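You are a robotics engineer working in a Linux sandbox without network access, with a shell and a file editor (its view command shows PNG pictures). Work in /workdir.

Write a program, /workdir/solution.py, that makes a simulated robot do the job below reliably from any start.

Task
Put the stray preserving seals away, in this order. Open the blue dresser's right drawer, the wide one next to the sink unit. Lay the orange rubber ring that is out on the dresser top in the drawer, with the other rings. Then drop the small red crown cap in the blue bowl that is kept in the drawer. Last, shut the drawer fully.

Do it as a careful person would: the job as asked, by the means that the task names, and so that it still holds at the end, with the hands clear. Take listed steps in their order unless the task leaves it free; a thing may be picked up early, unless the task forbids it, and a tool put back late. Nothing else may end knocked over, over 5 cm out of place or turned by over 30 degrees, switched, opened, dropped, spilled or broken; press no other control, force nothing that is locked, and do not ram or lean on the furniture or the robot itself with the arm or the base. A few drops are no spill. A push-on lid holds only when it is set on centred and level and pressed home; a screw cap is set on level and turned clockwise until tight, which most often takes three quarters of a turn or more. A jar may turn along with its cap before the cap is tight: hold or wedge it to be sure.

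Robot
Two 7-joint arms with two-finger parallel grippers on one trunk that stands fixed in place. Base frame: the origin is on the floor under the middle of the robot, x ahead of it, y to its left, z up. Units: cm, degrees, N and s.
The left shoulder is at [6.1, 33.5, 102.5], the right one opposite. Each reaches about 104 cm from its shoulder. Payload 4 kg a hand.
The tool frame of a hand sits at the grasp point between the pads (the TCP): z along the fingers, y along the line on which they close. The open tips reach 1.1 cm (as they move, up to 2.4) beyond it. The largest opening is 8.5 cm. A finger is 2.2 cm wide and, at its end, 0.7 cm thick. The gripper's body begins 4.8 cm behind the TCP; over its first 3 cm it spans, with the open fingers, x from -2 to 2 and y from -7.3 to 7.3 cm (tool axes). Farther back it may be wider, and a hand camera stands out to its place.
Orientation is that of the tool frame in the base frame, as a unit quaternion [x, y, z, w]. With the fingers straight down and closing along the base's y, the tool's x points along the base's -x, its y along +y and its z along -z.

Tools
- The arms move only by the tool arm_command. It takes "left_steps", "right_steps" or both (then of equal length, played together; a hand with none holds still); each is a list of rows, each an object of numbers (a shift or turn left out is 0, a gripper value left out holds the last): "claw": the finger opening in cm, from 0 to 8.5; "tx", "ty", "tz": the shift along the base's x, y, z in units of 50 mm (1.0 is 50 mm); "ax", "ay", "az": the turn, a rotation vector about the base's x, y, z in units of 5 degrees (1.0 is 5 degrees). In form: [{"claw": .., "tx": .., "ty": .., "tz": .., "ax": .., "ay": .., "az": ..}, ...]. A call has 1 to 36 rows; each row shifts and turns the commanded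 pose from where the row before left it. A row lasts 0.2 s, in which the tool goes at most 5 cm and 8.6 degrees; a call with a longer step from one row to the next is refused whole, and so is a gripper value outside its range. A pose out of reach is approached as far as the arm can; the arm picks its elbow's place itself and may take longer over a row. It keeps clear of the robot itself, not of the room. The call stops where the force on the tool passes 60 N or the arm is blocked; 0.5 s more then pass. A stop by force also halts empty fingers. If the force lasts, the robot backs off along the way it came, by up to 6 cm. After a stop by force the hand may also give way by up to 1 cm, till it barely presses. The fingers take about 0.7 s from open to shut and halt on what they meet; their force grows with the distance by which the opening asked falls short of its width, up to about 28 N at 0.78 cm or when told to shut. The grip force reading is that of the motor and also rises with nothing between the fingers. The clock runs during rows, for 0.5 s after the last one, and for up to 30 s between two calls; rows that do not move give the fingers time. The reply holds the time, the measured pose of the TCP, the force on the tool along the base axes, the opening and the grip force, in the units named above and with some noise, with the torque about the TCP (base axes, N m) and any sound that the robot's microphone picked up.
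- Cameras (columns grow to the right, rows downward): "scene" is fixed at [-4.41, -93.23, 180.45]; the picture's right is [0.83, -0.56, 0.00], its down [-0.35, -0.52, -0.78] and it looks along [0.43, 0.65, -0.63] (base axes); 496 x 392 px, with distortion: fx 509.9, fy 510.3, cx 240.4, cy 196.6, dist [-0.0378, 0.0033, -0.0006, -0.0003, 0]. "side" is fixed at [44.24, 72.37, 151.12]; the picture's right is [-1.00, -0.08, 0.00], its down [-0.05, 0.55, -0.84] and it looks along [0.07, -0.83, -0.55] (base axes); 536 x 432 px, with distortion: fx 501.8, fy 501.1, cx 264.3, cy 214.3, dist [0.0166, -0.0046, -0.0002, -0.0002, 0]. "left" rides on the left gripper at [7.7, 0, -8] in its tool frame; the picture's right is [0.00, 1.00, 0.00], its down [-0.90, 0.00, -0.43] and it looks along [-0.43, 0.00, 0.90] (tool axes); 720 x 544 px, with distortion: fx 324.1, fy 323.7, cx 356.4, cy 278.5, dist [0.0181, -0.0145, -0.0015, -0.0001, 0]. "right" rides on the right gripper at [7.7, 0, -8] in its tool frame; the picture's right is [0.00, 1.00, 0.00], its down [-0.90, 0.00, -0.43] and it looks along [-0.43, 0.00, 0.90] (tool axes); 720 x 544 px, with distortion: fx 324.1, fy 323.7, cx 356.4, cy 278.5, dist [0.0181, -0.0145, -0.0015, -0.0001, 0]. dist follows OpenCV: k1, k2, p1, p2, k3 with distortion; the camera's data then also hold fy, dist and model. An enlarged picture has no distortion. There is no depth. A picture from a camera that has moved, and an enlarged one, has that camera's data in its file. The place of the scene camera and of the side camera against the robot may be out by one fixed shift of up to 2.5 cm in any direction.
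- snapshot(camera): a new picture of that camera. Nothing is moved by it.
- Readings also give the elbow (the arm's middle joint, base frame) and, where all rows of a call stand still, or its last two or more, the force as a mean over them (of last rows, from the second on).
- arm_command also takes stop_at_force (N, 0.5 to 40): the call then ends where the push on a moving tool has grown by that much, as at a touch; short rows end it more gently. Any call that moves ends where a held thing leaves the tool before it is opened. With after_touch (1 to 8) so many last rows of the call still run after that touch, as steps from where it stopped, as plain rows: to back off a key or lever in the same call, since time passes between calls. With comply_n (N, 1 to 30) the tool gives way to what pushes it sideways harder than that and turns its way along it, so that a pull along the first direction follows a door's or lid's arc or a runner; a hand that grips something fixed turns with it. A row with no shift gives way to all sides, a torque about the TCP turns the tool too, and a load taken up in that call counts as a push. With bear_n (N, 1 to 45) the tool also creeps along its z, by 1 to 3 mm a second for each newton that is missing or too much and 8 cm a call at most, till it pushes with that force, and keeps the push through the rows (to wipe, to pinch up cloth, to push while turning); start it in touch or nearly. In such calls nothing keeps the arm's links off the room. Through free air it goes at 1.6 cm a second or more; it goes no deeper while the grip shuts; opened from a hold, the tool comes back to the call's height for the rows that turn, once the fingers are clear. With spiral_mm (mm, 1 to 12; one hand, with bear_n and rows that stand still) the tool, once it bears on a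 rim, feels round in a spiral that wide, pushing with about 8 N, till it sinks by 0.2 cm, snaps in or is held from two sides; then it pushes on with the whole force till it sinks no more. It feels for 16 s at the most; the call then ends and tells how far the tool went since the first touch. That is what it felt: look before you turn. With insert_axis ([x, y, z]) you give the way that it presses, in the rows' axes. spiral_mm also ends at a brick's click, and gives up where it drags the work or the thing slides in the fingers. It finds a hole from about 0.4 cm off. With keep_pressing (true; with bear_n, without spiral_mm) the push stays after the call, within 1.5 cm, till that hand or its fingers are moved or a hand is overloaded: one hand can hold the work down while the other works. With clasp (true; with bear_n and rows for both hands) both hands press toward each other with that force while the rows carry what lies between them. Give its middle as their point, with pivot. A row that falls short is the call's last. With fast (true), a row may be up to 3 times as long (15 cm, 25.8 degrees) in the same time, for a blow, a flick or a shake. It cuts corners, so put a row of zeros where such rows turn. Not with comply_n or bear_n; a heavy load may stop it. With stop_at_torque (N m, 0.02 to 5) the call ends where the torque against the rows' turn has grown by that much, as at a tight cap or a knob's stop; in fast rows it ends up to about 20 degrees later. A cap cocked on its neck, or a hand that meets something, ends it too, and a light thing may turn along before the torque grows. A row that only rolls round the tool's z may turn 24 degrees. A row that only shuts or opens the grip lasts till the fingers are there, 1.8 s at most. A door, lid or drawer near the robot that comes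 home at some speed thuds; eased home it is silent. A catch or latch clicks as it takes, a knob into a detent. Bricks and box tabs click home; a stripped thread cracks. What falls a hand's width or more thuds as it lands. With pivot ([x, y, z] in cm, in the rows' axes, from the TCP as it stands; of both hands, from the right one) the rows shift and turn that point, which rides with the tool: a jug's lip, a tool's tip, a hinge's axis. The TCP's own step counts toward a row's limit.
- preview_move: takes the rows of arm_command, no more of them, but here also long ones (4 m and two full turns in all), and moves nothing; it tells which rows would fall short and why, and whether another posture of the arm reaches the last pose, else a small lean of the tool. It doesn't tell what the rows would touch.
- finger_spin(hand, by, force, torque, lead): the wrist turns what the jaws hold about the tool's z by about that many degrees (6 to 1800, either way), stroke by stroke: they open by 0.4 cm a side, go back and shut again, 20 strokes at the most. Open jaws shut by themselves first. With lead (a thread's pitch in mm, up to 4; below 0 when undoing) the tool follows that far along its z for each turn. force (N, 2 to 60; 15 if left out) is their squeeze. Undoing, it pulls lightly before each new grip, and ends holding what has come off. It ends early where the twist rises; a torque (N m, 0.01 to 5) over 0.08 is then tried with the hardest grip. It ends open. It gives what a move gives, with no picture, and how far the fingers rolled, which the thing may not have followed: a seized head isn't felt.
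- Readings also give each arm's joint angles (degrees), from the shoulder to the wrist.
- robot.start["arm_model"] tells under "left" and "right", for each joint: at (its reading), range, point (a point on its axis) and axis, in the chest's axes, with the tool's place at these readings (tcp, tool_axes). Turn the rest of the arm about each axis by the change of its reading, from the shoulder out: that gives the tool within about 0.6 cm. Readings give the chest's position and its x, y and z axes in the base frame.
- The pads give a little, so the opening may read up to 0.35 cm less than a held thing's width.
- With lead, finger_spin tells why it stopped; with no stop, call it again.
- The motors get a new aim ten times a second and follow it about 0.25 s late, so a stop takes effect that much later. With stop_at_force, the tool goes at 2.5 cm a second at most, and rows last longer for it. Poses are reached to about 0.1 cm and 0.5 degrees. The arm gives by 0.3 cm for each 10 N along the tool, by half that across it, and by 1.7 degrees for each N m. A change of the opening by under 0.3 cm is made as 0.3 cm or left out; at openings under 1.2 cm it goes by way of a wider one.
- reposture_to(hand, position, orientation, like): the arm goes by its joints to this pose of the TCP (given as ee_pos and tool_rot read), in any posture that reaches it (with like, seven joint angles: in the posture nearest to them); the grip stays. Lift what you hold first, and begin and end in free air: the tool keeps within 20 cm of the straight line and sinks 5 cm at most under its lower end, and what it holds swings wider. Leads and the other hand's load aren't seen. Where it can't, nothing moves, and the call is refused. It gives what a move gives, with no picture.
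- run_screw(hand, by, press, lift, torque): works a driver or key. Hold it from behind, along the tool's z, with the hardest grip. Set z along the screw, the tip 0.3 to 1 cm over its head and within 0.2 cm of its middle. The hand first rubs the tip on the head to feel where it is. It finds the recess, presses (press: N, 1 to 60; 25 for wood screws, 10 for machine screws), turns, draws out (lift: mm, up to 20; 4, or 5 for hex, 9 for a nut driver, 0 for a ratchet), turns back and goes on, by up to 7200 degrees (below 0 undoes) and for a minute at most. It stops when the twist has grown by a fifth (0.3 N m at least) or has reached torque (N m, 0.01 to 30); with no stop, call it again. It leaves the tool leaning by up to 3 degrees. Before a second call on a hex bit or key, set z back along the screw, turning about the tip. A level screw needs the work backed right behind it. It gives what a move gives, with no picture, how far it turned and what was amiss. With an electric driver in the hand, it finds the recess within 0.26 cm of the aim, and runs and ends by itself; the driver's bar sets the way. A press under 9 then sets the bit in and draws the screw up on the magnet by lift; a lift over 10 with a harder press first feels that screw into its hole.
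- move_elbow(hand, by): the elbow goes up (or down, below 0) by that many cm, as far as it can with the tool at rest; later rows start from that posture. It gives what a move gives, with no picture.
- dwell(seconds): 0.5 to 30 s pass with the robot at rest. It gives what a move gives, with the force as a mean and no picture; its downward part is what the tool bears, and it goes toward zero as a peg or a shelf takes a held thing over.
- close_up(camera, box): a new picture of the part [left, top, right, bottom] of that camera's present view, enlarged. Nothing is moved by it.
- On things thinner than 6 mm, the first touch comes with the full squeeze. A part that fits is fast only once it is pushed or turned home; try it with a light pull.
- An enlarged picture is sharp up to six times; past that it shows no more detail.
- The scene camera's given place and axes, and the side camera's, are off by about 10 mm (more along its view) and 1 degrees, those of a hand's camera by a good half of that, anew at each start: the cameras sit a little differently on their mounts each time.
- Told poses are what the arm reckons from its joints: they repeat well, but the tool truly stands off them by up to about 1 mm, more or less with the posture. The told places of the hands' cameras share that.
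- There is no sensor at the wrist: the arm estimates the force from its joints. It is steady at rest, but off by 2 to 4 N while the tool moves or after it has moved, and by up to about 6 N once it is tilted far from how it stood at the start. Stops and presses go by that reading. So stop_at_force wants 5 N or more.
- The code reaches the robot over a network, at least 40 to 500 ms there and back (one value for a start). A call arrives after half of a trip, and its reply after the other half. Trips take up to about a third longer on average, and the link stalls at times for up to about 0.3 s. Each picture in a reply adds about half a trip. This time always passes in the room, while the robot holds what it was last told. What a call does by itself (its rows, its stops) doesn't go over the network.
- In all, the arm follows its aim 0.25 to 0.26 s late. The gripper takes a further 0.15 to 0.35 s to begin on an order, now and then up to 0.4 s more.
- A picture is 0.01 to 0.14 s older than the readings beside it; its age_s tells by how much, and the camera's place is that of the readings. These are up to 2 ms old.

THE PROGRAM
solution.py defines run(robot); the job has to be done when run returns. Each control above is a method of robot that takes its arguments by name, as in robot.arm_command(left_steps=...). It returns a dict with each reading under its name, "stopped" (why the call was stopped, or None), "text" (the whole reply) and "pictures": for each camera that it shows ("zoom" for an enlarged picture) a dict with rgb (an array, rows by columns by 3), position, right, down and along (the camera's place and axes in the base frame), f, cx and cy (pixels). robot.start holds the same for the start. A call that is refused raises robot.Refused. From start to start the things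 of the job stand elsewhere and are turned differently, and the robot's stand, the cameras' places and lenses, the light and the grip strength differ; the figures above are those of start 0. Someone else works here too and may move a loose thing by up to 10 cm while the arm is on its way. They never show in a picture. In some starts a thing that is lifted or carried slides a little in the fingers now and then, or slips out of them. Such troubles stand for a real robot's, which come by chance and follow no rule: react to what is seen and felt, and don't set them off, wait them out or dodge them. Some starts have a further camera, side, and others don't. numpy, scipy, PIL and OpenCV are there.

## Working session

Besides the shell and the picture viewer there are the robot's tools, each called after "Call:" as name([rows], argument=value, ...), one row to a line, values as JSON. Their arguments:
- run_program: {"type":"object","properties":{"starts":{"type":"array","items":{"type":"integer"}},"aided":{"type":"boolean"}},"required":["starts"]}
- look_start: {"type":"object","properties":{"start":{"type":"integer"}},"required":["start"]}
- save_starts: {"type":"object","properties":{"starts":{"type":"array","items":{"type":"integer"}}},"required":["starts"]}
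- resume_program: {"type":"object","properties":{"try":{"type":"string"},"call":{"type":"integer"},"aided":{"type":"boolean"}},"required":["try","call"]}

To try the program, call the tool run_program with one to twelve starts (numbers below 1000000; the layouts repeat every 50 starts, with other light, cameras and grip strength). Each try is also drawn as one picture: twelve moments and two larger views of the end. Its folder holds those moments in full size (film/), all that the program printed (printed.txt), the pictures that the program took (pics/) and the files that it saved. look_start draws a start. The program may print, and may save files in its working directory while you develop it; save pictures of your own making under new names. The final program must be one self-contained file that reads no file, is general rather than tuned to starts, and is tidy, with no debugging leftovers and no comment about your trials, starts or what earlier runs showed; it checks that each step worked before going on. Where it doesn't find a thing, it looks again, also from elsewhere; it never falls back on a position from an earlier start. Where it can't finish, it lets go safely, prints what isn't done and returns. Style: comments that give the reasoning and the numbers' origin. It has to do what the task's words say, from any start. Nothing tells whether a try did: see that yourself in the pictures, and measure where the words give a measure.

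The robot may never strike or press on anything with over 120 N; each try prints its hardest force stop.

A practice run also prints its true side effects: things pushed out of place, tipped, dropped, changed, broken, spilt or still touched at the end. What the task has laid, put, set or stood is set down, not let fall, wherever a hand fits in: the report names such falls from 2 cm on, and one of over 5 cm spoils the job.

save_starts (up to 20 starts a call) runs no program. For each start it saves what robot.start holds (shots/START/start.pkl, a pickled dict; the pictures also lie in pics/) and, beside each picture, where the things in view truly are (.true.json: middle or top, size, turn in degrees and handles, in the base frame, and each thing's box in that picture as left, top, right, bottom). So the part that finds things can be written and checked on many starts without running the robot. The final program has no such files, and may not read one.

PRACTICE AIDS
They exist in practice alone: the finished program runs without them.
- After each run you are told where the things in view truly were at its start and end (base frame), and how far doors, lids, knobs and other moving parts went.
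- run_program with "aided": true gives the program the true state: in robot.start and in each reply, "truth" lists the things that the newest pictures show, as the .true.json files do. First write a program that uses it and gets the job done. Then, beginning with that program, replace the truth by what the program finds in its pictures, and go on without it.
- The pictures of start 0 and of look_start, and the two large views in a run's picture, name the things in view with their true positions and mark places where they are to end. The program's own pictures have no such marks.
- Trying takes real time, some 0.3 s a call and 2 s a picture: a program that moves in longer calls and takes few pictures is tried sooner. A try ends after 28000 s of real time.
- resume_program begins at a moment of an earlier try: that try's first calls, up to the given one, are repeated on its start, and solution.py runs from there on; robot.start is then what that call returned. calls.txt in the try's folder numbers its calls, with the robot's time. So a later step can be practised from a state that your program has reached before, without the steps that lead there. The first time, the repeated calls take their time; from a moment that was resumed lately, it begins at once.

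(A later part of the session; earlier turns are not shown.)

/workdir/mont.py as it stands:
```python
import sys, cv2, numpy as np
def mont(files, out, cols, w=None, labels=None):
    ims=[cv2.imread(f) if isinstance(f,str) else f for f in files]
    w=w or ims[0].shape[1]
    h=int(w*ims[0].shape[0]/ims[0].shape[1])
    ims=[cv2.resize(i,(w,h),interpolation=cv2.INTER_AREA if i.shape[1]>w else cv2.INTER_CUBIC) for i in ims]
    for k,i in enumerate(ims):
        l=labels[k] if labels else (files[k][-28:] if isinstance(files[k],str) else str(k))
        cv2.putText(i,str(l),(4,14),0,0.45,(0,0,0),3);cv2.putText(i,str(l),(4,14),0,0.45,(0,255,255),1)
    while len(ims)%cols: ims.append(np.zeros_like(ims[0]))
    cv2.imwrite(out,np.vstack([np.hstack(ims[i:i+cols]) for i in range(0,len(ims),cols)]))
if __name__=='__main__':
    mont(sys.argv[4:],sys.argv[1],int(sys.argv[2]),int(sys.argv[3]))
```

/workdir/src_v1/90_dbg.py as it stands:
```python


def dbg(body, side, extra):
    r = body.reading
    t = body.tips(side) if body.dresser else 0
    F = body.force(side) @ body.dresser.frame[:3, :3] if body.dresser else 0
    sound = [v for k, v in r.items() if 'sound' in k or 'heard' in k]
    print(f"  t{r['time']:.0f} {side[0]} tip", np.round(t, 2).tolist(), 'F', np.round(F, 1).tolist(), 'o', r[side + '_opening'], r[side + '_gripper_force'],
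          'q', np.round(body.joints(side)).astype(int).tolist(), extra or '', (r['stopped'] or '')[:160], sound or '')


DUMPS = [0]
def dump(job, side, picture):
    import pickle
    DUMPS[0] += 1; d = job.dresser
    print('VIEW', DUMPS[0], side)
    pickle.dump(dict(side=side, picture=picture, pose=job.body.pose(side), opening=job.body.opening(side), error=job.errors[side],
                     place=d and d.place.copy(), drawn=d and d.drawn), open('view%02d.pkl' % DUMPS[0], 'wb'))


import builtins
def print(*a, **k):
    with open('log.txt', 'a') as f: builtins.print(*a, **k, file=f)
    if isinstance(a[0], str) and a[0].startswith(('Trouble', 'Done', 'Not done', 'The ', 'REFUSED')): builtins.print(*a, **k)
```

```bash
cd /workdir && cat src/30_body.py src/90_dbg.py
```

```text
# ----------------------------------------------------------------------------
# Moving the robot
# ----------------------------------------------------------------------------

class Body:
    """The robot's controls, with planning and with a check on each move."""

    def __init__(self, robot):
        self.robot = robot
        self.reading = robot.start
        self.arms = {side: Arm(side, robot.start) for side in SIDES}
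        self.dresser = None
        self.parking = {}     # for each arm, where it is to stand while the other one works
        self.variety = 0.0    # chance added to the costs, so as not to repeat a way that failed
        self.chance = np.random.default_rng(0)

    def joints(self, side):
        return np.array(self.reading[f"{side}_joint angles"])

    def opening(self, side):
        return self.reading[f"{side}_opening"]

    def pose(self, side):
        axes = Rotation.from_quat(self.reading[f"{side}_tool_rot"]).as_matrix()
        return make_pose(axes, self.reading[f"{side}_ee_pos"])

    def tips(self, side):
        """The middle between the finger tips, in dresser coordinates."""
        tip = [0, 0, tip_length(self.opening(side))]
        return self.dresser.to_local(transform(self.pose(side), tip))

    # -- straight moves ------------------------------------------------------

    def send(self, side, rows, **options):
        """Play rows, 36 to a call; returns why the robot stopped, or None."""
        for k in range(0, len(rows), 36):
            self.reading = self.robot.arm_command(**{f"{side}_steps": rows[k:k + 36]}, **options)
            if self.reading["stopped"]:
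                return self.reading["stopped"]
        return None

    def rows_to(self, side, goal, speed):
        shift, spin = pose_steps(self.pose(side), goal)
        # A row lasts 0.2 s, and counts in units of 5 cm and 5 degrees.
        count = int(max(np.linalg.norm(shift) / (0.2 * speed), np.linalg.norm(spin) / 5)) + 1
        row = np.r_[shift, spin] / 5 / count
        return [dict(zip(("tx", "ty", "tz", "ax", "ay", "az"), row.tolist()))] * count

    def go(self, side, goal, speed=12.0):
        """Move in a straight line. An arm that falls short tries again, unless it bears on something."""
        for _ in range(2):
            stopped = self.send(side, self.rows_to(side, goal, speed))
            shift, spin = pose_steps(self.pose(side), goal)
            if np.linalg.norm(shift) < 0.5 and np.linalg.norm(spin) < 2.5:
                return
            if stopped or np.linalg.norm(self.reading[f"{side}_wrist_force"]) > 12:
                break
        raise Trouble(f"the {side} hand fell {np.linalg.norm(shift):.1f} cm short ({stopped})")

    def shift(self, side, shift, speed=6.0):
        self.go(side, shifted(self.pose(side), shift), speed)

    def feel(self, side, shift, force=6.0, speed=1.0):
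        """Shift slowly till something is touched; returns whether it was.

        A stop comes 0.25 s late, so 1 cm/s keeps the push near 15 N at 0.3 cm per 10 N.
        """
        rows = self.rows_to(side, shifted(self.pose(side), shift), speed)
        return self.send(side, rows, stop_at_force=force) is not None

    def grip(self, side, opening):
        """Set the fingers, and return the opening that they come to."""
        if abs(self.opening(side) - opening) > 0.15:
            self.send(side, [{"claw": float(opening)}])
        return self.opening(side)

    def withdraw(self, side):
        """Take a hand out of a tight place, by the straight move that has the most room."""
        pose = self.pose(side)
        space = self.space(side, self.opening(side), self.joints(OTHER[side]))
        if space.hand_gap(pose[None], self.dresser.drawn)[0] > 2:
            return

        def room(shift):
            poses = np.array([shifted(pose, share * shift) for share in np.linspace(0.1, 1, 10)])
            return np.minimum(space.hand_gap(poses, self.dresser.drawn), 3).sum()

        back, out = -pose[:3, 2], -self.dresser.inward
        shifts = 7 * unit(np.array([back, UP, out, back + UP, back + out, UP + out]))
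        self.shift(side, max(shifts, key=room))

    # -- planned moves -------------------------------------------------------

    def space(self, side, opening, other_posture, with_tips=True):
        others = self.arms[OTHER[side]].all_balls(other_posture)
        return Space(self.arms[side], self.dresser, others, hand_balls(opening, with_tips))

    def choose_parking(self, side):
        """A posture near the present one, with the hand beside the shoulder and high up."""
        ways, sign = [], 1 if side == "left" else -1
        for ahead, out, spin in itertools.product((2, 10, 18, 26), (50, 56, 62, 68),
                                                  range(0, 360, 60)):
            pose = make_pose(turn([0, 0, spin]) @ FINGERS_DOWN, [ahead, sign * out, 114])
            ways.append(Way(side, [pose, pose], cost=(abs(out - 62) + abs(ahead - 18)) / 12))
        space = Space(self.arms[side], self.dresser, [], hand_balls(FULL_OPENING, True))
        rated = rate_ways(space, ways, self.joints(side))
        return min(rated, key=cost_of)[2] if rated else self.joints(side)

    def rank(self, ways, opening):
        """Rate ways, cheapest first, till those left cannot beat the best one."""
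        ways = [way._replace(cost=way.cost + self.variety * self.chance.random()) for way in ways]
        ways.sort(key=lambda way: way.cost)
        self.parking = {side: self.choose_parking(side) for side in SIDES}
        rated = []
        for k in range(0, len(ways), 120):
            if rated and cost_of(rated[0]) < ways[k].cost + 1.0:
                break
            for side in SIDES:
                # The finger tips are meant to touch things, so they are left out here.
                space = self.space(side, opening, self.parking[OTHER[side]], with_tips=False)
                own = [way for way in ways[k:k + 120] if way.side == side]
                rated += rate_ways(space, own, self.joints(side)) if own else []
            rated.sort(key=cost_of)
        return rated

    def begin(self, rated, opening, what):
        """Park the idle arm and bring the other to the first pose of a way; returns that way.

        Up to eight unlike postures are tried, and a detour counts against a posture.
        """
        tried, found = [], []
        for cost, way, posture in rated:
            side, idle = way.side, OTHER[way.side]
            if len(tried) == 8 or any(cost_of(entry) < cost + 0.3 for entry in found):
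                break
            if any(s == side and np.abs(posture - other).max() < 25 for s, other in tried):
                continue
            tried.append((side, posture))
            aside = self.space(idle, self.opening(idle), self.joints(side)).find_path(
                self.joints(idle), self.parking[idle])
            path = aside and self.space(side, opening, self.parking[idle]).find_path(
                self.joints(side), posture)
            if path:
                found.append((cost + (detour(aside) + detour(path)) / 60, way, aside, path))
        if not found:
            raise Trouble(f"no clear way to {what}")
        _, way, aside, path = min(found, key=cost_of)
        self.travel(OTHER[way.side], aside)
        self.grip(way.side, opening)
        self.travel(way.side, path)
        self.go(way.side, way.poses[0])
        return way

    def travel(self, side, path):
        """Go through postures. Hops of 40 degrees at most keep the arm on the planned line."""
        for start, goal in zip(path, path[1:]):
            hops = int(np.abs(goal - start).max() / 40) + 1
            for posture in np.linspace(start, goal, hops + 1)[1:]:
                self.hop(side, posture)

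    def hop(self, side, posture, splits=2):
        if np.abs(posture - self.joints(side)).max() < 1:
            return
        pose = self.arms[side].forward(posture[None])[0][0]
        try:
            self.reading = self.robot.reposture_to(
                hand=side, position=pose[:3, 3].tolist(), like=posture.tolist(),
                orientation=Rotation.from_matrix(pose[:3, :3]).as_quat().tolist())
        except self.robot.Refused as refusal:
            if splits == 0:
                raise Trouble(f"the {side} arm refused a posture ({refusal})") from refusal
            self.hop(side, (self.joints(side) + posture) / 2, splits - 1)
            self.hop(side, posture, splits - 1)
        if self.reading["stopped"]:
            raise Trouble(f"the {side} arm was stopped ({self.reading['stopped']})")




import builtins, pickle, functools, time
def print(*a, **k):
    with open('log.txt', 'a') as f: builtins.print(*a, **k, file=f)
    if isinstance(a[0], str) and a[0].startswith(('Trouble', 'Done', 'Not done', 'The ', 'REFUSED')): builtins.print(*a, **k)
R = lambda x, n=2: None if x is None else np.round(x, n).tolist()
def dbg(body, side, extra):
    r = body.reading
    t = body.tips(side) if body.dresser else 0
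    F = np.array(r[side + '_wrist_force']) @ body.dresser.frame[:3, :3] if body.dresser else 0
    sound = [v for k, v in r.items() if 'sound' in k or 'heard' in k]
    gap = ''
    if body.dresser:
        sp = body.space(side, body.opening(side), body.joints(OTHER[side]), False); q = body.joints(side)[None]
        g = sp.link_gap(q, body.dresser.drawn)[0]
        gap = 'links %.1f' % g
        if g < 1: print('NEAR links %.1f' % g, r['time'])
    print(f"  t{r['time']:.0f} {side[0]} tip", R(t), 'F', R(F, 1), 'o', r[side + '_opening'], r[side + '_gripper_force'],
          'q', np.round(body.joints(side)).astype(int).tolist(), gap, extra or '', (r['stopped'] or '')[:160], sound or '')
def after(owner, name, hook):
    old = owner[name] if isinstance(owner, dict) else getattr(owner, name)
    def new(*a, **k):
        out = old(*a, **k); hook(out, *a, **k); return out
    if isinstance(owner, dict): owner[name] = new
    else: setattr(owner, name, new)
after(Body, 'send', lambda out, b, side, rows, **o: dbg(b, side, o))
def _hop(out, b, side, posture, splits=2):
    e = np.abs(posture - b.joints(side)).max()
    dbg(b, side, 'hop err %.1f' % e)
    if splits < 2: print('REFUSED hop', R(posture, 0))
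    if e > 8: print('HOPERR', R(e), R(posture, 0), R(b.joints(side), 0))
after(Body, 'hop', _hop)
PATHS = []
after(Body, 'travel', lambda out, b, side, path: PATHS.append('%s%d:%.0f+%.0f' % (side[0], len(path), np.linalg.norm(path[-1] - path[0]), detour(path))))
def style(b, pose):
    z = pose[:3, 2] @ b.dresser.frame[:3, :3]
    return int(round(np.degrees(np.arccos(-z[2])))), int(round(np.degrees(np.arctan2(z[1], z[0] + 1e-6))))
def _begin(way, b, rated, opening, what):
    print('PLAN', what, way.side, R(next(c for c, w, q in rated if w is way)), 'best', R(rated[0][0]), style(b, way.poses[0]), style(b, way.poses[-1]),
          R(b.dresser.to_local(way.poses[-1][:3, 3]), 0), np.round(b.joints(way.side)).astype(int).tolist(), ' '.join(PATHS)); PATHS.clear()
after(Body, 'begin', _begin)
DUMPS = [0]
def _view(self, side, picture=None):
    if picture is None: picture = self.robot.snapshot(camera=side)["pictures"][side]
    DUMPS[0] += 1; d = self.dresser
    print('VIEW', DUMPS[0], side)
    pickle.dump(dict(side=side, picture=picture, pose=self.body.pose(side), opening=self.body.opening(side), error=self.errors[side],
                     place=d and d.place.copy(), drawn=d and d.drawn), open('view%02d.pkl' % DUMPS[0], 'wb'))
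    return _old_view(self, side, picture)
_old_view = Job.view; Job.view = _view
after(Job, 'find_dresser', lambda o, j, a: print('DRESSER', R(j.dresser.place), {k: R(e) for k, e in j.errors.items()}))
after(Job, 'pull_rail', lambda o, j: print('RAIL', R(j.dresser.place)))
after(Job, 'survey_drawer', lambda o, j, v: print('SURVEY', R(j.dresser.drawn), len(j.kept_rings), 'bowl', R(j.bowl), [R(s[:2], 1) for s, _ in j.spots]))
after(Job, 'search', lambda o, j, t: print('FOUND', t.name, R(o[0]), 'view', DUMPS[0]))
after(Job, 'aim', lambda o, j, *a: print('AIM', R(o), 'view', DUMPS[0]))
after(Job, 'push_front', lambda o, j, u: print('PUSHED', R(j.dresser.drawn)))
after(Body, 'feel', lambda o, b, side, *a, **k: print('FEEL', o, R(b.tips(side))))
after(Body, 'grip', lambda o, b, side, w: w == 0 and o > 0.1 and print('GRIP', o))
after(globals(), 'find_drawn', lambda o, *a: print('DRAWN', R(o), 'view', DUMPS[0]))
after(globals(), 'find_bowl', lambda o, *a: print('BOWL', R(o), 'view', DUMPS[0]))
after(globals(), 'cap_in_bowl', lambda o, *a: print('INBOWL', o, 'view', DUMPS[0]))

import os
def _inject(out, j, a):
    INJECT(j)
after(Job, 'find_dresser_anew', lambda o, j, a: print('ANEW', R(j.dresser.place), {k: R(e) for k, e in j.errors.items()}))
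```

```bash
cd /workdir && sed -n 1,300p src/50_job.py
```

```text
# ----------------------------------------------------------------------------
# The job
# ----------------------------------------------------------------------------

RAIL_OPENING = 3.2    # 1 cm of play on either side of the rail
FIRST_PULL = 8.5      # makes a gap in which the shut fingers have 2 cm on either side
HOVER = 5.0           # a thing is aimed at from this far back along the fingers
CARRY = 3.0           # height at which it is then carried over what lies below
HEADINGS = (0, -15, 15, -30, 30, -45, 45)
ALL_LEANS = (0, 10, 20, 30, 40, 50, 57)   # from 60 on, the hand would lie on the top
TRIES = 8             # of each step


def widest_opening(dresser):
    """How far to open: to 1.2 cm from the end stop, or 0.6 cm from the robot's own plate."""
    rail = np.linspace([-RAIL_DEPTH, -FRONT_HALF, RAIL_Z], [-RAIL_DEPTH, FRONT_HALF, RAIL_Z], 110)
    plate = np.array(PLATE)
    for drawn in np.arange(0, TRAVEL - 1.2, 0.1):
        ahead = dresser.to_base(rail - [drawn, 0, 0])
        if box_distance(ahead, plate[::2], plate[1::2]).min() < 0.65:
            break
    return float(drawn)


def on_rail(opening):
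    """Whether the jaws have shut on the rail; tilted by 15 degrees they stand 0.6 cm wider."""
    return RAIL_THICK - 0.5 < opening < RAIL_THICK + 1.1


def corner_ahead(axes, direction, opening):
    """How far the foremost finger corner stands ahead of the middle between the tips."""
    return (FINGER_HALF * abs(axes[:, 0] @ direction)
            + (opening / 2 + FINGER_THICK) * abs(axes[:, 1] @ direction))


def at_height(pose, z):
    """The pose raised or lowered till the shut finger tips are at height z."""
    return shifted(pose, (z - transform(pose, [0, 0, tip_length(0)])[2]) * UP)


class Job:
    """The steps of the task. Each raises Trouble if it fails, and can then be tried again."""

    def __init__(self, robot):
        self.robot = robot
        self.body = Body(robot)
        self.errors = {}          # of each hand camera's mount
        self.dresser = None
        self.first_chart = None   # the drawer's floor before anything was put in,
        self.kept_rings = []      # the rings that lay there,
        self.spots = []           # and the free places beside them
        self.bowl = None
        self.ring_set_down = False
        self.cap_let_go = False
        self.held = None          # (hand, thing, the poses passed since it was picked up)

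    # -- looking -------------------------------------------------------------

    def picture(self, side):
        return self.robot.snapshot(camera=side)["pictures"][side]

    def view(self, side, picture=None):
        view = View(picture or self.picture(side), self.errors[side])
        return view.blank_hand(self.body.pose(side), self.body.opening(side))

    def face(self, target, lean, heading, distance, what):
        """Aim a hand camera at a local point, with the hand held about as asked; returns its side."""
        ways, tilt = [], np.radians(CAMERA_TILT)
        for side, more, aside, farther in itertools.product(SIDES, (0, -8, 8), HEADINGS, (0, -5, 5)):
            axes = self.dresser.hand_axes(lean + more, heading + aside)
            back = CAMERA_AT + (distance + farther) * np.array([-np.sin(tilt), 0, np.cos(tilt)])
            pose = make_pose(axes, self.dresser.to_base(target) - axes @ back)
            cost = abs(more) / 12 + abs(aside) / 15 + abs(farther) / 8
            ways.append(Way(side, [pose, pose], cost=cost))
        rated = self.body.rank(ways, FULL_OPENING)
        return self.body.begin(rated, FULL_OPENING, f"look at {what}").side

    def look_at_top(self, place=0):
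        """Look from the middle (place 0), from the left (1) or from the right (2)."""
        y, heading = ((5, 0), (25, -15), (-10, 25))[place % 3]
        # Aimed at the front edge, the whole top lies in the picture's upper half,
        # which the fingers do not hide.
        view = self.view(self.face([-3, y, TOP_UNDER_Z], 60, heading, 40, "the dresser top"))
        self.dresser.bottle = find_bottle(view, self.dresser) or self.dresser.bottle
        return view

    def look_in_drawer(self, place=0):
        y = (0, 12, -12)[place % 3]
        # For the same reason this is aimed just behind the drawer's front.
        return self.view(self.face([3 - self.dresser.drawn, y, FRONT_TOP_Z], 28, 0, 32, "the drawer"))

    def locate(self, pictures):
        """Measure the cameras' mounts, and then find the dresser in the same pictures."""
        for side, picture in pictures.items():
            self.errors[side] = mount_error(picture, self.body.pose(side), self.body.opening(side))
        return find_dresser([self.view(side, picture) for side, picture in pictures.items()])

    def find_dresser(self, attempt):
        """Use the first pictures; else draw the hands back, later tilt and turn them, and look again."""
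        body = self.body
        if attempt == 0:
            pictures = {side: self.robot.start["pictures"][side] for side in SIDES}
        else:
            tilt, swing = ((0, 0), (-15, 0), (-10, 25), (-10, -25))[(attempt - 1) % 4]
            axes = turn([0, 0, swing]) @ turn([0, tilt, 0]) @ FINGERS_DOWN
            for side in SIDES:
                body.go(side, make_pose(axes, [30, *body.pose(side)[1:3, 3]]))
            pictures = {side: self.picture(side) for side in SIDES}
        self.dresser = body.dresser = self.locate(pictures)
        if self.dresser is None:
            raise Trouble("the dresser was not seen")

    def find_dresser_anew(self, attempt):
        """Look down along its front, and take the place seen from there."""
        side = self.face([0, (5, -5, 15)[attempt % 3], 45], 42, 0, 72, "the dresser's front")
        dresser = self.locate({side: self.picture(side)})
        if dresser:
            self.dresser.move_to(*dresser.place)

    def search(self, thing):
        """Look for a thing on the top and, as it may have slipped, in the drawer.

        Returns its centre and the other things around it, as points; or None twice.
        """
        dresser = self.dresser
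        for place in range(3):
            view = self.look_at_top(place)
            found = [centre for centre in find(thing, view, dresser, TOP_Z) if on_top(centre)]
            if not found:
                view = self.look_in_drawer(place)
                found = self.strays_in_drawer(thing, view)
            if found:
                chart = Chart(view, dresser, found[0][2] + HALF_HEIGHT)
                # 0.8 cm more takes in the thing's own shadow.
                own = thing.width / 2 + 0.8
                others = chart.things() & ~chart.within(found[0], thing.radius - own, thing.radius + own)
                if found[0][2] < TOP_Z and self.bowl is not None:
                    others |= chart.within(self.bowl, 0, BOWL_RADIUS + 1)
                return found[0], chart.points[others][:, :2]
        return None, None

    def strays_in_drawer(self, thing, view):
        found = [centre for centre in find(thing, view, self.dresser, FLOOR_Z)
                 if in_drawer(centre, self.dresser)]
        if thing is CAP:
            if cap_in_bowl(view, self.dresser, self.bowl):
                return [self.bowl]
            return found

        def new(centre):
            """How much of this ring lies where there was bare floor at first."""
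            wall = self.first_chart.within(centre, RING_RADIUS - 0.2, RING_RADIUS + 0.2)
            return np.mean((self.first_chart.known & ~self.first_chart.red)[wall])

        def apart(centre):
            return min((gap_between(centre, ring) for ring in self.kept_rings), default=99)

        return sorted((centre for centre in found if new(centre) > 0.4 and apart(centre) > 1.5),
                      key=apart, reverse=True)

    # -- the drawer ----------------------------------------------------------

    def open_drawer(self, attempt):
        dresser = self.dresser
        if attempt > 0 and dresser.drawn == 0:
            self.find_dresser_anew(attempt)
        if dresser.drawn < FIRST_PULL - 1:
            self.pull_rail()
        wide = widest_opening(dresser)
        if dresser.drawn < wide - 2:
            self.pull_front(wide)
        view = self.look_in_drawer(attempt)
        drawn = find_drawn(view, dresser)
        if drawn is None:
            raise Trouble("the open drawer's front was not seen")
        # The hand's own travel is the finer measure, where the picture bears it out.
        if abs(drawn - dresser.drawn) > 1:
            dresser.drawn = drawn
        if drawn < wide - 2:
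            raise Trouble(f"the drawer came out only {drawn:.0f} cm")
        self.survey_drawer(view)

    def survey_drawer(self, view):
        """Note what the drawer holds, and where there is room for one more ring."""
        dresser = self.dresser
        self.first_chart = Chart(view, dresser, FLOOR_Z + HALF_HEIGHT)
        self.kept_rings = [c for c in find(RING, view, dresser, FLOOR_Z) if in_drawer(c, dresser)]
        self.bowl = find_bowl(view, dresser)
        self.spots = free_spots(self.first_chart, self.first_chart.things(), dresser, self.kept_rings)
        if not self.spots:
            raise Trouble("no free place was seen in the drawer")

    def pull_rail(self):
        """Pinch the rail from above and below, and draw the drawer out a hand's width.

        The rail has no gap behind it, so the fingers have to lie level. A level hand
        would soon back into the robot's plate, which is why this pull is short.
        """
        body, dresser = self.body, self.dresser
        ways, inward = [], dresser.inward
        for side, y, lean, heading, roll in itertools.product(
                SIDES, range(-21, 22, 7), (90, 82, 75), HEADINGS + (-54, 54), (-90, 90)):
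            axes = dresser.hand_axes(lean, heading, roll)
            corner = corner_ahead(axes, inward, RAIL_OPENING)
            tip = [-corner - 0.3, y, RAIL_Z + 0.7 * axes[2, 2]]
            held = dresser.tip_pose(tip, axes, RAIL_OPENING)
            clear = shifted(held, -(FIRST_PULL + RAIL_DEPTH + 0.5) * inward)
            cost = abs(heading) / 40 + abs(y) / 25 + (90 - lean) / 7
            ways.append(Way(side, [clear, held, shifted(held, -FIRST_PULL * inward), clear],
                            [dresser.drawn, 0, FIRST_PULL, FIRST_PULL], cost, corner))
        way = body.begin(body.rank(ways, RAIL_OPENING), RAIL_OPENING, "the drawer's rail")
        side = way.side
        # So far the dresser has only been seen, so the hand feels its way from the outset.
        near = way.poses[1][:3, 3] - way.poses[0][:3, 3] - 1.2 * inward
        touched = body.feel(side, near, force=12, speed=2) or body.feel(side, 3 * inward)
        dresser.drawn = 0.0  # had it been ajar, the fingers have pushed it to
        off = body.tips(side)[0] + way.note
        if not touched or abs(off) > 1:
            body.go(side, way.poses[0], speed=6)
            raise Trouble("the drawer's front was not felt where it was seen")
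        dresser.move_to(*(dresser.place + off * inward))  # the touch is finer than the picture
        body.shift(side, -0.35 * inward)
        holds = on_rail(body.grip(side, 0))
        if holds:
            dresser.drawn = FIRST_PULL
            body.shift(side, -FIRST_PULL * inward, speed=5)
            holds = on_rail(body.opening(side))
        body.grip(side, RAIL_OPENING)
        body.go(side, way.poses[3])
        if not holds:
            dresser.drawn = min(dresser.drawn, FIRST_PULL - 2)  # it stopped somewhere on the way
            raise Trouble("the fingers did not keep hold of the drawer's rail")

    def pull_front(self, wide):
        """Hook the shut fingers behind the drawer's front, from above, and draw it wide."""
        body, dresser = self.body, self.dresser
        ways, inward, start = [], dresser.inward, dresser.drawn
        depth, play = 1.6, 1.4  # that deep, the tips stay above the box wall and the bowl
        for side, y, lean, heading, roll in itertools.product(
                SIDES, range(-16, 17, 8), (10, 20, 30), (0, -20, 20, -45, 45), (0, 180)):
            axes = dresser.hand_axes(lean, heading, roll)
            # A leaning finger meets the front's upper edge with its flank.
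            behind = FRONT_THICK + (corner_ahead(axes, inward, 0) + depth * axes[:, 2] @ inward) / -axes[2, 2]
            hooked = dresser.tip_pose([behind + play - start, y, FRONT_TOP_Z - depth], axes, 0)
            out = shifted(hooked, (start - wide - play) * inward)
            poses = [shifted(hooked, -6 * axes[:, 2]), hooked, out,
                     shifted(out, play * inward - 6 * axes[:, 2])]
            ways.append(Way(side, poses, [start, start, wide, wide],
                            abs(y) / 20 + abs(lean - 20) / 30 + abs(heading) / 150))
        way = body.begin(body.rank(ways, 0), 0, "the drawer's front")
        side = way.side
        if body.feel(side, way.poses[1][:3, 3] - way.poses[0][:3, 3], force=10, speed=2):
            body.go(side, way.poses[0])
            dresser.drawn = min(find_drawn(self.view(side), dresser) or 0, start + 1)
            raise Trouble("the fingers did not get behind the drawer's front")
        try:
            body.go(side, way.poses[2], speed=5)
        finally:
            dresser.drawn = wide - max(0, (body.pose(side) - way.poses[2])[:3, 3] @ inward)
        body.shift(side, play * inward)
        body.go(side, way.poses[3])

    def shut_drawer(self, attempt):
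        # One posture seldom serves for the whole way, so the push is made in two.
        if self.dresser.drawn > 18:
            self.push_front(14)
        self.push_front(0)
        if find_drawn(self.look_at_top(), self.dresser):
            raise Trouble("the drawer still stands out")

    def push_front(self, until):
        """Push the drawer in with the shut finger tips, till it is `until` cm out."""
        body, dresser = self.body, self.dresser
        ways, inward, start = [], dresser.inward, dresser.drawn
        for side, y, lean, heading, roll in itertools.product(
                SIDES, range(-18, 19, 9), (20, 35, 50, 65), (0, -30, 30, -60, 60), (0, 180)):
            axes = dresser.hand_axes(lean, heading, roll)
            corner = corner_ahead(axes, inward, 0)
            touching = dresser.tip_pose([-start - corner, y, FRONT_TOP_Z - 3], axes, 0)
            home = shifted(touching, (start - until) * inward)
            poses = [shifted(touching, 5 * UP - 2.5 * inward), shifted(touching, -2.5 * inward),
                     touching, home, shifted(home, -5 * inward)]
            ways.append(Way(side, poses, [start, start, start, until, until],
                            abs(y) / 20 + abs(lean - 50) / 30 + abs(heading) / 60, corner))
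        way = body.begin(body.rank(ways, 0), 0, "push the drawer")
        side = way.side
        body.go(side, way.poses[1], speed=6)
        try:
            body.go(side, shifted(way.poses[3], -1.2 * (until == 0) * inward), speed=5)
            # It runs with 4 N, so 12 N more is its stop. At this pace it comes home silently.
            stopped = until == 0 and body.feel(side, 2.4 * inward, force=12, speed=0.4)
        finally:
            dresser.drawn = float(np.clip(-body.tips(side)[0] - way.note, 0, start))
        body.go(side, way.poses[4])
        if until == 0 and (not stopped or dresser.drawn > 0.3):
            raise Trouble(f"the drawer stopped {dresser.drawn:.1f} cm short of shut")

    # -- picking up and carrying ---------------------------------------------

    def pinch_pose(self, thing, centre, wall, lean, heading):
```

```bash
cd /workdir && sed -n 300,570p src/50_job.py
```

```text
    def pinch_pose(self, thing, centre, wall, lean, heading):
        """The pose that holds a thing on a surface; a ring by its left (1) or right (-1) wall.

        The lowest finger corners then stand on the surface. A leaning pad meets a flat
        thing only with a triangle at that corner, whose middle is put on the thing.
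        """
        sin, cos = np.sin(np.radians(lean)), np.cos(np.radians(lean))
        middle = (min(HALF_HEIGHT * cos / max(sin, 1e-3), 2 * FINGER_HALF * cos)
                  - HALF_HEIGHT * sin / cos) / 2
        tip = centre + turn([0, 0, heading]) @ [FINGER_HALF * cos - middle, wall * thing.radius,
                                                FINGER_HALF * sin]
        return self.dresser.tip_pose(tip, self.dresser.hand_axes(lean, heading), thing.width)

    def grasps(self, thing, centre, others, leans):
        """[(cost, pose, (wall, lean, heading))], dearer where a finger would meet something."""
        tree, grasps = cKDTree(np.vstack([others, [99, 99]])), []
        fingers = [(x, s * (y + FINGER_THICK) / 2, tip_length(thing.width))
                   for x in (-0.8, 0, 0.8) for s in (-1, 1) for y in (thing.width + 1, thing.opening)]
        for style in itertools.product((-1, 1) if thing.radius else (0,), leans,
                                       HEADINGS + (-60, 60, -80, 80)):
            pose = self.pinch_pose(thing, centre, *style)
            feet = self.dresser.to_local(transform(pose, fingers))
            room = tree.query(feet[:, :2])[0].min()
            cost = style[1] / 28 + abs(style[2]) / 45 + 8 * shortfall(room, 1.0)
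            if centre[2] == TOP_Z and feet[:, 0].max() < TOP_EDGE_X + 1:
                cost += 3  # no surface to feel there
            grasps.append((cost, pose, style))
        return grasps

    def carry_poses(self, grasp, centre, goal):
        """Hover, grasp, hover, and on to a pose over the goal.

        From the top, the thing first comes in line with the goal and only then passes
        the front edge, so that it is never over the room's floor.
        """
        hover = shifted(grasp, -HOVER * grasp[:3, 2])
        height = CARRY + (TOP_Z if centre[2] == TOP_Z else BOWL_RIM_Z)
        over = at_height(goal, height)
        inside = min(centre[0], 5) - self.dresser.to_local(over[:3, 3])[0]
        inside = max(inside, 0) * (centre[2] == TOP_Z)
        in_line = at_height(make_pose(grasp[:3, :3], over[:3, 3] + inside * self.dresser.inward), height)
        return [hover, grasp, hover, in_line, over]

    def aim(self, thing, side, centre, tolerance):
        """A thing's centre as the hand's camera sees it now."""
        found = [c for c in find(thing, self.view(side), self.dresser, centre[2])
                 if gap_between(c, centre) < tolerance]
        if not found:
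            raise Trouble(f"{thing.name} no longer lies where it was seen")
        return min(found, key=lambda c: gap_between(c, centre))

    def pick_up(self, thing, centre, rated):
        """Take a thing by the best of the rated ways, and carry it over its goal."""
        body = self.body
        way = body.begin(rated, thing.opening, thing.name)
        side, grasp = way.side, way.poses[1]
        near = self.aim(thing, side, centre, 1.5)
        grasp = shifted(grasp, self.dresser.frame[:3, :3] @ (near - centre))
        # The tips come forward as they shut, so they feel the surface from farther on.
        longer = (tip_length(thing.width) - tip_length(thing.opening)) * grasp[:3, 2]
        body.go(side, shifted(grasp, longer + 1.0 * UP), speed=6)
        self.aim(thing, side, near, 0.7)
        touched = body.feel(side, -1.7 * UP)
        high = (body.pose(side)[:3, 3] - grasp[:3, 3] - longer)[2]
        if high > 0.35:
            raise Trouble(f"a finger came down on something beside {thing.name}")
        body.go(side, shifted(grasp, (high * touched + 0.05) * UP))
        width = body.grip(side, 0)
        self.held = side, thing, [body.pose(side)]
        # The pads give, so the opening may read 0.35 cm less than the thing's width.
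        if abs(width - thing.width) > 0.45:
            raise Trouble(f"the fingers shut to {width:.1f} cm, not on {thing.name}")
        self.carry(shifted(body.pose(side), 1.5 * UP), 5)
        self.carry(way.poses[2], 6)
        for pose in way.poses[3:5]:
            self.carry(pose, 10)
        return way

    def holds(self):
        return self.body.opening(self.held[0]) > 0.15

    def carry(self, pose, speed):
        side, thing, passed = self.held
        try:
            self.body.go(side, pose, speed)
        except Trouble:
            if self.holds():
                raise
        if not self.holds():
            raise Trouble(f"{thing.name} slipped out of the fingers")
        passed.append(pose)

    def let_go(self):
        """Open just enough to be free of the thing, without touching what lies beside it."""
        side, thing, _ = self.held
        self.body.grip(side, thing.width + 1.4)
        self.held = None

    def make_safe(self):
        """After trouble: take a held thing back to where it lay, and get the hands clear."""
        if self.held:
            side, _, passed = self.held
            for pose in passed[::-1]:
                if self.holds():
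                    self.body.go(side, pose, speed=6)
            self.let_go()
        if self.dresser:
            for side in SIDES:
                if on_rail(self.body.opening(side)):
                    self.body.grip(side, RAIL_OPENING)
                self.body.withdraw(side)

    # -- the ring and the cap ------------------------------------------------

    def ring_ways(self, centre, others, spots, leans):
        """Ways to move the ring to one of the spots. It keeps its lean, and so stays level."""
        ways = []
        for cost, grasp, (wall, lean, heading) in self.grasps(RING, centre, others, leans):
            for (spot, price), swing in itertools.product(spots, (0, -30, 30)):
                laid = self.pinch_pose(RING, spot, wall, lean, heading + swing)
                away = shifted(laid, 12 * UP if spot[2] < TOP_Z else -HOVER * laid[:3, 2])
                poses = self.carry_poses(grasp, centre, laid) + [laid, away]
                ways += [Way(side, poses, None, cost + price + abs(swing) / 60, spot) for side in SIDES]
        return self.body.rank(ways, RING.opening)

    def move_ring(self, centre, rated):
        body = self.body
        way = self.pick_up(RING, centre, rated)
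        side, spot, (over, laid, away) = way.side, way.note, way.poses[4:]
        # It may have slid in the fingers, so its place in them is measured.
        lifted = spot + (over - laid)[2, 3] * UP
        for held in find(RING, self.view(side), self.dresser, lifted[2]):
            if gap_between(held, lifted) < 1.5:
                laid = shifted(laid, self.dresser.frame[:3, :3] @ (lifted - held))
        self.carry(shifted(laid, 1.5 * UP), 8)
        touched = body.feel(side, -2.2 * UP)
        if not self.holds():
            raise Trouble("the ring slipped out of the fingers")
        if body.pose(side)[2, 3] > laid[2, 3] + 1:
            raise Trouble("the ring met something before it was down")
        body.shift(side, 0.1 * UP)
        self.let_go()
        self.ring_set_down = spot[2] == FLOOR_Z
        body.shift(side, 2 * UP)
        body.go(side, away)
        return self.aim(RING, side, spot, 2.5)

    def lay_ring(self, attempt):
        centre, others = self.search(RING)
        if centre is None:
            raise Trouble("the ring was not seen")
        if centre[2] == FLOOR_Z and self.ring_set_down:
            return
        rated = self.ring_ways(centre, others, self.spots, (0, 10, 20))
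        if centre[2] == TOP_Z and (not rated or rated[0][0] > 7):
            # Far back under the upper cupboard the hand has to lean more than the drawer
            # has room for. The ring is then brought to the front and taken anew.
            stages = [(np.array([5.0, y, TOP_Z]), abs(y - centre[1]) / 20) for y in range(-15, 31, 5)
                      if np.linalg.norm(others - [5, y], axis=1).min(initial=99) > RING_RADIUS + 1.5]
            stages = sorted(stages, key=lambda stage: stage[1])[:4]
            leaning = self.ring_ways(centre, others, stages, (20, 30, 40, 50, 57))
            if leaning and centre[0] > 8:
                centre = self.move_ring(centre, leaning)
                rated = self.ring_ways(centre, others, self.spots, (0, 10, 20, 30))
        if centre[2] == FLOOR_Z and not rated:
            print("The ring slipped into the drawer, out of reach; it is left where it lies.")
            return
        self.move_ring(centre, rated)

    def drop_pose(self, lean, heading, depth):
        """The pose with the finger tips `depth` cm inside the bowl's near rim, and low.

        The cap stands out up to 2.2 cm under the fingers' axis. That axis passes 2.5 cm
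        over the rim, which curves in beside the fingers by a fifth of the depth.
        """
        sin, cos = np.sin(np.radians(lean)), np.cos(np.radians(lean))
        tip = self.bowl + turn([0, 0, heading]) @ [depth - BOWL_RADIUS, 0, 0]
        tip[2] = max(BOWL_RIM_Z + (2.5 - 0.8 * depth * cos) / sin, BOWL_FLOOR_Z + 0.5 + 2.2 * sin)
        return self.dresser.tip_pose(tip, self.dresser.hand_axes(lean, heading), CAP.width)

    def cap_ways(self, centre, others):
        """Ways to take the cap to the bowl.

        The bowl stands at or under the top's edge, so the hand reaches in aslant; if need
        be only over the bowl's near slope, from which the cap slides in.
        """
        dresser, drops, ways = self.dresser, [], []
        space = Space(None, dresser, [], hand_balls(CAP.opening, False))
        for heading in HEADINGS + (-60, 60):
            options = []
            for lean, depth in itertools.product((30, 45, 58, 65, 71), (BOWL_RADIUS, 4.5, 3, 2)):
                low = self.drop_pose(lean, heading, depth)
                gap = space.hand_gap(low[None], dresser.drawn)[0]
                if gap > 0.3 and (lean > 30 or depth > 3):
                    options.append(((BOWL_RADIUS - depth) / 1.5 + (lean - 30) / 25, gap, low))
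            options.sort(key=lambda entry: entry[0] + 5 * shortfall(entry[1], 2))
            drops += [(price, heading, low) for price, _, low in options[:4]]
        for cost, grasp, (_, _, heading) in self.grasps(CAP, centre, others, ALL_LEANS):
            for price, end_heading, low in drops:
                if abs(end_heading - heading) <= 45:
                    outside = shifted(low, -9 * low[:3, 2])
                    poses = self.carry_poses(grasp, centre, shifted(outside, -2 * dresser.inward))
                    total = cost + price + abs(end_heading - heading) / 60
                    ways += [Way(side, poses + [outside, low], None, total) for side in SIDES]
        return self.body.rank(ways, CAP.opening)

    def drop_cap(self, attempt):
        body, dresser = self.body, self.dresser
        if self.bowl is None:
            # It may stand far in, so this look goes aslant under the top.
            target = [TOP_EDGE_X, (0, -12, 12)[attempt % 3], FRONT_TOP_Z]
            self.bowl = find_bowl(self.view(self.face(target, 65, 0, 22, "the bowl")), dresser)
            if self.bowl is None:
                raise Trouble("the blue bowl was not seen")
        centre, others = self.search(CAP)
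        if centre is self.bowl:
            return
        if centre is None:
            if not self.cap_let_go:
                raise Trouble("the cap was not seen")
            print("The cap was let go inside the bowl's rim, and is out of sight since.")
            return
        way = self.pick_up(CAP, centre, self.cap_ways(centre, others))
        side, (outside, low) = way.side, way.poses[5:]
        self.carry(outside, 10)
        bowl = find_bowl(self.view(side), dresser)
        if bowl is None or gap_between(bowl, self.bowl) > 1.2:
            self.bowl = bowl
            raise Trouble("the bowl no longer stands where it was seen")
        self.carry(low, 5)
        self.let_go()
        self.cap_let_go = True
        body.go(side, outside, speed=6)
        if not cap_in_bowl(self.view(side), dresser, self.bowl):
            raise Trouble("the cap was not seen in the bowl")

    def attempt(self, step):
        """Try a step till it works, and return whether it did."""
        for attempt in range(TRIES):
            self.body.variety = max(attempt - 1, 0)
            try:
                step(attempt)
                return True
            except (Trouble, self.robot.Refused) as trouble:
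                print(f"Trouble: {trouble}.")
            try:
                self.make_safe()
            except (Trouble, self.robot.Refused) as trouble:
                print(f"Trouble in getting clear: {trouble}.")
        return False


def run(robot):
    job = Job(robot)
    steps = [("find the dresser", job.find_dresser),
             ("open the drawer", job.open_drawer),
             ("lay the ring in the drawer", job.lay_ring),
             ("drop the cap in the bowl", job.drop_cap),
             ("shut the drawer", job.shut_drawer)]
    for k, (_, step) in enumerate(steps):
        if not job.attempt(step):
            print("Not done: " + ", ".join(name for name, _ in steps[k:]) + ".")
            return
    print("Done: the ring and the cap are put away and the drawer is shut.")
```

```bash
cd /workdir && cat fake.py t23.py chk.sh lib.py vm.py inj1.py
```

```text
"""kinematic stand-in for the robot, to test the planner on all layouts"""
import sys, pickle, time, io, contextlib, numpy as np, inspect, re
from tab import truth
G={}; exec(open('solution.py').read(),G); globals().update({k:v for k,v in G.items() if not k.startswith('__') and k!='print'})
LOG=[]; G['print']=lambda *a: LOG.append(' '.join(map(str,a)))
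BOWLX={1:(30.2,-13.6),48:(34.45,-16.1),42:(32.4,-17.6),41:(26,-13.7)}
class Fake:
    class Refused(Exception): pass
    def __init__(s,n):
        s.start=pickle.load(open(f'shots/{n}/start.pkl','rb')); s.th=truth(n); s.n=n
        s.arms={k:Arm(k,s.start) for k in SIDES}; s.q={k:np.array(s.start[k+'_joint angles']) for k in SIDES}; s.o={k:8.5 for k in SIDES}
        s.calls=0; s.width=RAIL_THICK; s.zmax=0
    def read(s,stopped=None):
        r=dict(stopped=stopped,time=0,pictures={}); s.calls+=1
        for k in SIDES:
            P=s.arms[k].forward(s.q[k][None])[0][0]; s.zmax=max(s.zmax,P[2,3])
            r.update({k+'_ee_pos':P[:3,3],k+'_tool_rot':Rotation.from_matrix(P[:3,:3]).as_quat(),k+'_opening':s.o[k],k+'_gripper_force':0,k+'_wrist_force':[0,0,0],k+'_joint angles':s.q[k].copy()})
        return r
    def reposture_to(s,hand,position,orientation,like): s.q[hand]=np.array(like); return s.read()
    def arm_command(s,stop_at_force=None,**k):
        (h,rows),=k.items(); h=h[:-6]; a=s.arms[h]; P=a.forward(s.q[h][None])[0][0]
        names=[f.function for f in inspect.stack()]
        touch=stop_at_force and 'pull_front' not in names
        if touch: rows=rows[:int(len(rows)*(0.5 if 'pull_rail' in names else 0.6 if 'pick_up' in names else 0.68 if 'push_front' not in names else 0.5))+0]
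        for r in rows:
            if 'claw' in r:
                s.o[h]=max(r['claw'], s.width if ('pull_rail' in names or 'pick_up' in names) and 'begin' not in names else 0); continue
            P=make_pose(turn([5*r[c] for c in('ax','ay','az')])@P[:3,:3],P[:3,3]+[5*r[c] for c in('tx','ty','tz')])
            s.q[h]=a.solve(s.q[h][None],P[None],2)[0][0]
        return s.read('touch' if touch else None)
G['mount_error']=lambda *a: np.zeros(6)
def fd(j,a):
    dr=j.robot.th['dresser right drawer']; ax=-np.array(dr['axis']); c=np.array(dr['centre'])-15*ax
    j.dresser=j.body.dresser=Dresser(c[0],c[1],np.degrees(np.arctan2(ax[1],ax[0])))
Job.find_dresser=fd; Job.view=lambda *a: None
G['find_drawn']=lambda v,d: d.drawn if d.drawn>6 else None
G['find_bottle']=lambda v,d: (17.5,23.5,34.5,44.5)
def sv(j,v):
    d=j.dresser.drawn; b=BOWLX.get(j.robot.n%50,(27+(j.robot.n*7)%8,-15)); j.bowl=np.array([b[0]-d,b[1],BOWL_FLOOR_Z]); G['find_bowl']=lambda *a: j.bowl
    j.spots=[(np.array([x-d,y,FLOOR_Z]),c) for x,y,c in((11.3,15.8,.4),(8.3,13.3,.45),(12.3,17.3,.5),(8.3,-3.7,.6),(9.3,16.3,.9))]
Job.survey_drawer=sv
def se(j,t):
    j.look_at_top(); j.robot.width=t.width
    c=j.dresser.to_local(j.robot.th['rubber jar ring' if t is RING else 'red crown cap']['centre']); c[2]=TOP_Z
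    return c,np.zeros((0,2))
Job.search=se; Job.aim=lambda j,t,s,c,tol: c
G['find']=lambda *a: []; G['cap_in_bowl']=lambda *a: True; G['TRIES']=2
for n in map(int,sys.argv[2:]):
    r=Fake(n); t=time.time(); LOG.clear()
    run(r)
    L=[l for l in LOG if l.startswith('PLAN')]
    if sys.argv[1]=='v': print('\n'.join(l for l in LOG if not l.startswith('  t')))
    print(n,'%.0fs'%(time.time()-t),'z%.0f'%r.zmax,' '.join(re.search(r'(left|right) ([\d.]+)',l).group(1)[0]+re.search(r'(left|right) ([\d.]+)',l).group(2)[:3]+''.join('*%s'%m for m in re.findall(r'\+(\d\d+)',l) if int(m)>30) for l in L),[l for l in LOG if l.startswith(('Tr','Not','NEAR'))],flush=True)
"""planner reach for displaced caps"""
import sys; args=sys.argv[1:]; sys.argv=['x','q']
exec(open('fake.py').read())
from multiprocessing import Pool
def setup(n):
    r=Fake(n); j=Job(r); j.find_dresser(0); j.dresser.drawn=widest_opening(j.dresser)-0.2; j.survey_drawer(None); j.look_at_top()
    c=j.dresser.to_local(r.th['red crown cap']['centre']); c[2]=TOP_Z
    return j,c
def one(n):
    j,c=setup(n); out=[]
    for a in (0,45,90,135,180,225,270,315):
        p=c+turn([0,0,a])@[10,0,0]
        if p[0]<1 or p[1]<-25: continue
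        if p[0]>26 and p[1]<-3.5: continue
        rated=j.cap_ways(p,np.zeros((0,2)))
        out.append((p[:2].round(0).tolist(),round(float(rated[0][0]),1) if rated else None))
    return n,j.dresser.place.round(0).tolist(),out
if __name__=='__main__':
    with Pool(2) as p:
        for n,pl,out in p.imap(one,[int(a) for a in args] or [n for n in range(50) if n!=48]):
            b=[o for o in out if o[1] is None or o[1]>9]
            if b: print(n,pl,b,flush=True)
# oddities in a batch of runs
for d in runs/$1_*; do echo "== $d $(grep -oE 'links -?[0-9.]+' $d/log.txt | awk '{print $2}' | sort -n | head -1)"; grep -E "^(NEAR|HOPERR|REFUSED|Trouble|Not|The |INBOWL False)" $d/log.txt | cut -c1-150 | head -${2:-8};  grep -E "thud|click|crack" $d/log.txt | sed -E 's/ F \[.*(\[[^]]*\]) *$/ \1/' | cut -c1-160; done
import pickle, numpy as np, builtins
G={}; exec(open('clean.py').read(),G); G['print']=builtins.print
globals().update({k:v for k,v in G.items() if not k.startswith('__') and k!='print'})
def load(run,n):
    d=pickle.load(open(f'runs/{run}/view{n:02d}.pkl','rb'))
    v=View(d['picture'],d['error']).blank_hand(d['pose'],d['opening'])
    dr=None
    if d['place'] is not None:
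        dr=Dresser(*d['place']); dr.drawn=d['drawn']
    return v,dr,d
import sys,pickle,cv2
from mont import mont
cols=int(sys.argv[1]); w=int(sys.argv[2]); ims=[]; L=[]
for a in sys.argv[3:]:
    if not a.isdigit(): d=a; continue
    ims.append(pickle.load(open(f'runs/{d}/view{int(a):02d}.pkl','rb'))['picture']['rgb'][...,::-1].copy()); L.append(d+' '+a)
mont(ims,'v/m1.png',cols,w,L)
DONE = set()
def _drop(way, j, thing, centre, rated):
    if thing is CAP and thing not in DONE:
        DONE.add(thing); side = j.held[0]
        j.body.grip(side, 4.5); j.body.grip(side, 0); print('INJECT', R(j.body.tips(side)))
after(Job, 'pick_up', _drop)
```

```bash
cd /workdir && cp -r src src_v3 && cat t12.py && ls runs | sed 's/_start.*//' | uniq -c | tr '\n' ' ' && ls runs/011_start48 && python vm.py 3 520 011_start48 2 3 4 5 6 7 2>&1 | tail -2
```

```text
from lib import *
import glob,re,cv2,os
def bowl2(view,dresser):
    chart = Chart(view, dresser, BOWL_RIM_Z)
    def mean(values,band): return chart.share(np.where(chart.known,values,0),*band)/np.maximum(chart.share(chart.known,*band),0.05)
    R_=BOWL_RADIUS
    inner,rim,outer=(R_-1.0,R_-0.3),(R_-0.5,R_+0.1),(R_+0.1,R_+0.7)
    darker=mean(chart.light,outer)-mean(chart.light,inner)
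    blue=mean(chart.blue,rim)
    sc=darker*blue*(chart.share(chart.known,*inner)>0.18)*(blue>0.6)
    sc[~((chart.points[...,0]>FRONT_THICK-dresser.drawn)&(np.abs(chart.points[...,1])<FLOOR_HALF))]=0
    k=np.unravel_index(sc.argmax(),sc.shape)
    return np.round(chart.points[k][:2],1).tolist(),round(float(darker[k]),2),round(float(blue[k]),2)
if __name__=='__main__':
  for run,tr in (('011_start48',(10.9,-16.1)),('011_start1',(6.7,-13.6)),('011_start41',(-0.9,-13.7))):
    for n in (3,4,5):
      v,dr,d=load(run,n)
      if n==3: dr.drawn=find_drawn(v,dr)
      b=find_bowl(v,dr)
      print(run,n,tr,b is not None and np.round(b[:2],1).tolist(),bowl2(v,dr))
  for run in sorted(glob.glob('runs/01[34]_*')):
    log=open(run+'/log.txt').read(); run=run[5:]; out=[]
    for m in re.finditer(r'^BOWL (.*) view (\d+)',log,re.M):
        v,dr,d=load(run,int(m[2])); out.append((np.round(eval(m[1])[:2],1).tolist(),bowl2(v,dr))); bowl=np.array(eval(m[1]))
        if len(out)==1: b0=bowl
    reds=[]
    for n in [3]+[int(m[1]) for m in re.finditer(r'^INBOWL .* view (\d+)',log,re.M)]:
        v,dr,d=load(run,n); c=Chart(v,dr,BOWL_RIM_Z); r=seen(v,v.red,dr,c.points)[c.known&c.within(b0,0,BOWL_RADIUS-1)]
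        reds.append([round(float(np.sum(r>t)*c.CELL**2),1) for t in (0,0.1,0.2,0.33)])
    print(run[4:],*out,'|',*reds)
      1 004       1 005       1 006       1 007       1 008       1 009       6 010       3 011       1 012       8 013      12 014      12 015      12 016       4 021       6 022 calls.txt
film
film.png
log.txt
pics
printed.txt
solution.py
view01.pkl
view02.pkl
view03.pkl
view04.pkl
view05.pkl
                           ~~~~^^^^^^^^^^^^^^^^^^^^^^^^^^^^^^^^^^^^^^^
FileNotFoundError: [Errno 2] No such file or directory: 'runs/011_start48/view06.pkl'
```

```bash
cd /workdir && python vm.py 3 560 011_start48 3 4 5 011_start1 3 4 5; cat runs/011_start48/log.txt | grep -v '^  t' | head -30
```

```text
VIEW 1 left
VIEW 2 right
ROUGH [12.9 21.9]
DRESSER [52.1  46.4  45.08] {'left': [0.17, -0.02, 1.14, -0.28, 0.11, -0.09], 'right': [0.19, 0.3, -0.38, 0.06, -0.06, -0.69]}
PLAN the drawer's rail left 1.6 0.2847009496127734 [ 52.  89.   6.  97.  68.  82. -93.] 2
FRONT -0.2130521006926026
PLAN the drawer's front left 3.46 (-8, 10, 0, 180) [ -7.  28. -10. 101.  17.  45. -58.] 3
PLAN look at the drawer left 0.5 (0, 0, 0) [-10.  -8. -39. 120.  25.  60. -85.] 2
VIEW 3 left
DRAWN 23.3 score 45.0
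PLAN low look right 0.77 (0, 0, 0) [ 40.  61. -35.  57.  54.  41. 142.] 2
VIEW 4 right
PLAN low look right 1.45 (-8, 0, 0) [ 19.  84. -77.  95. -24. -65.  86.] 2
VIEW 5 right
```

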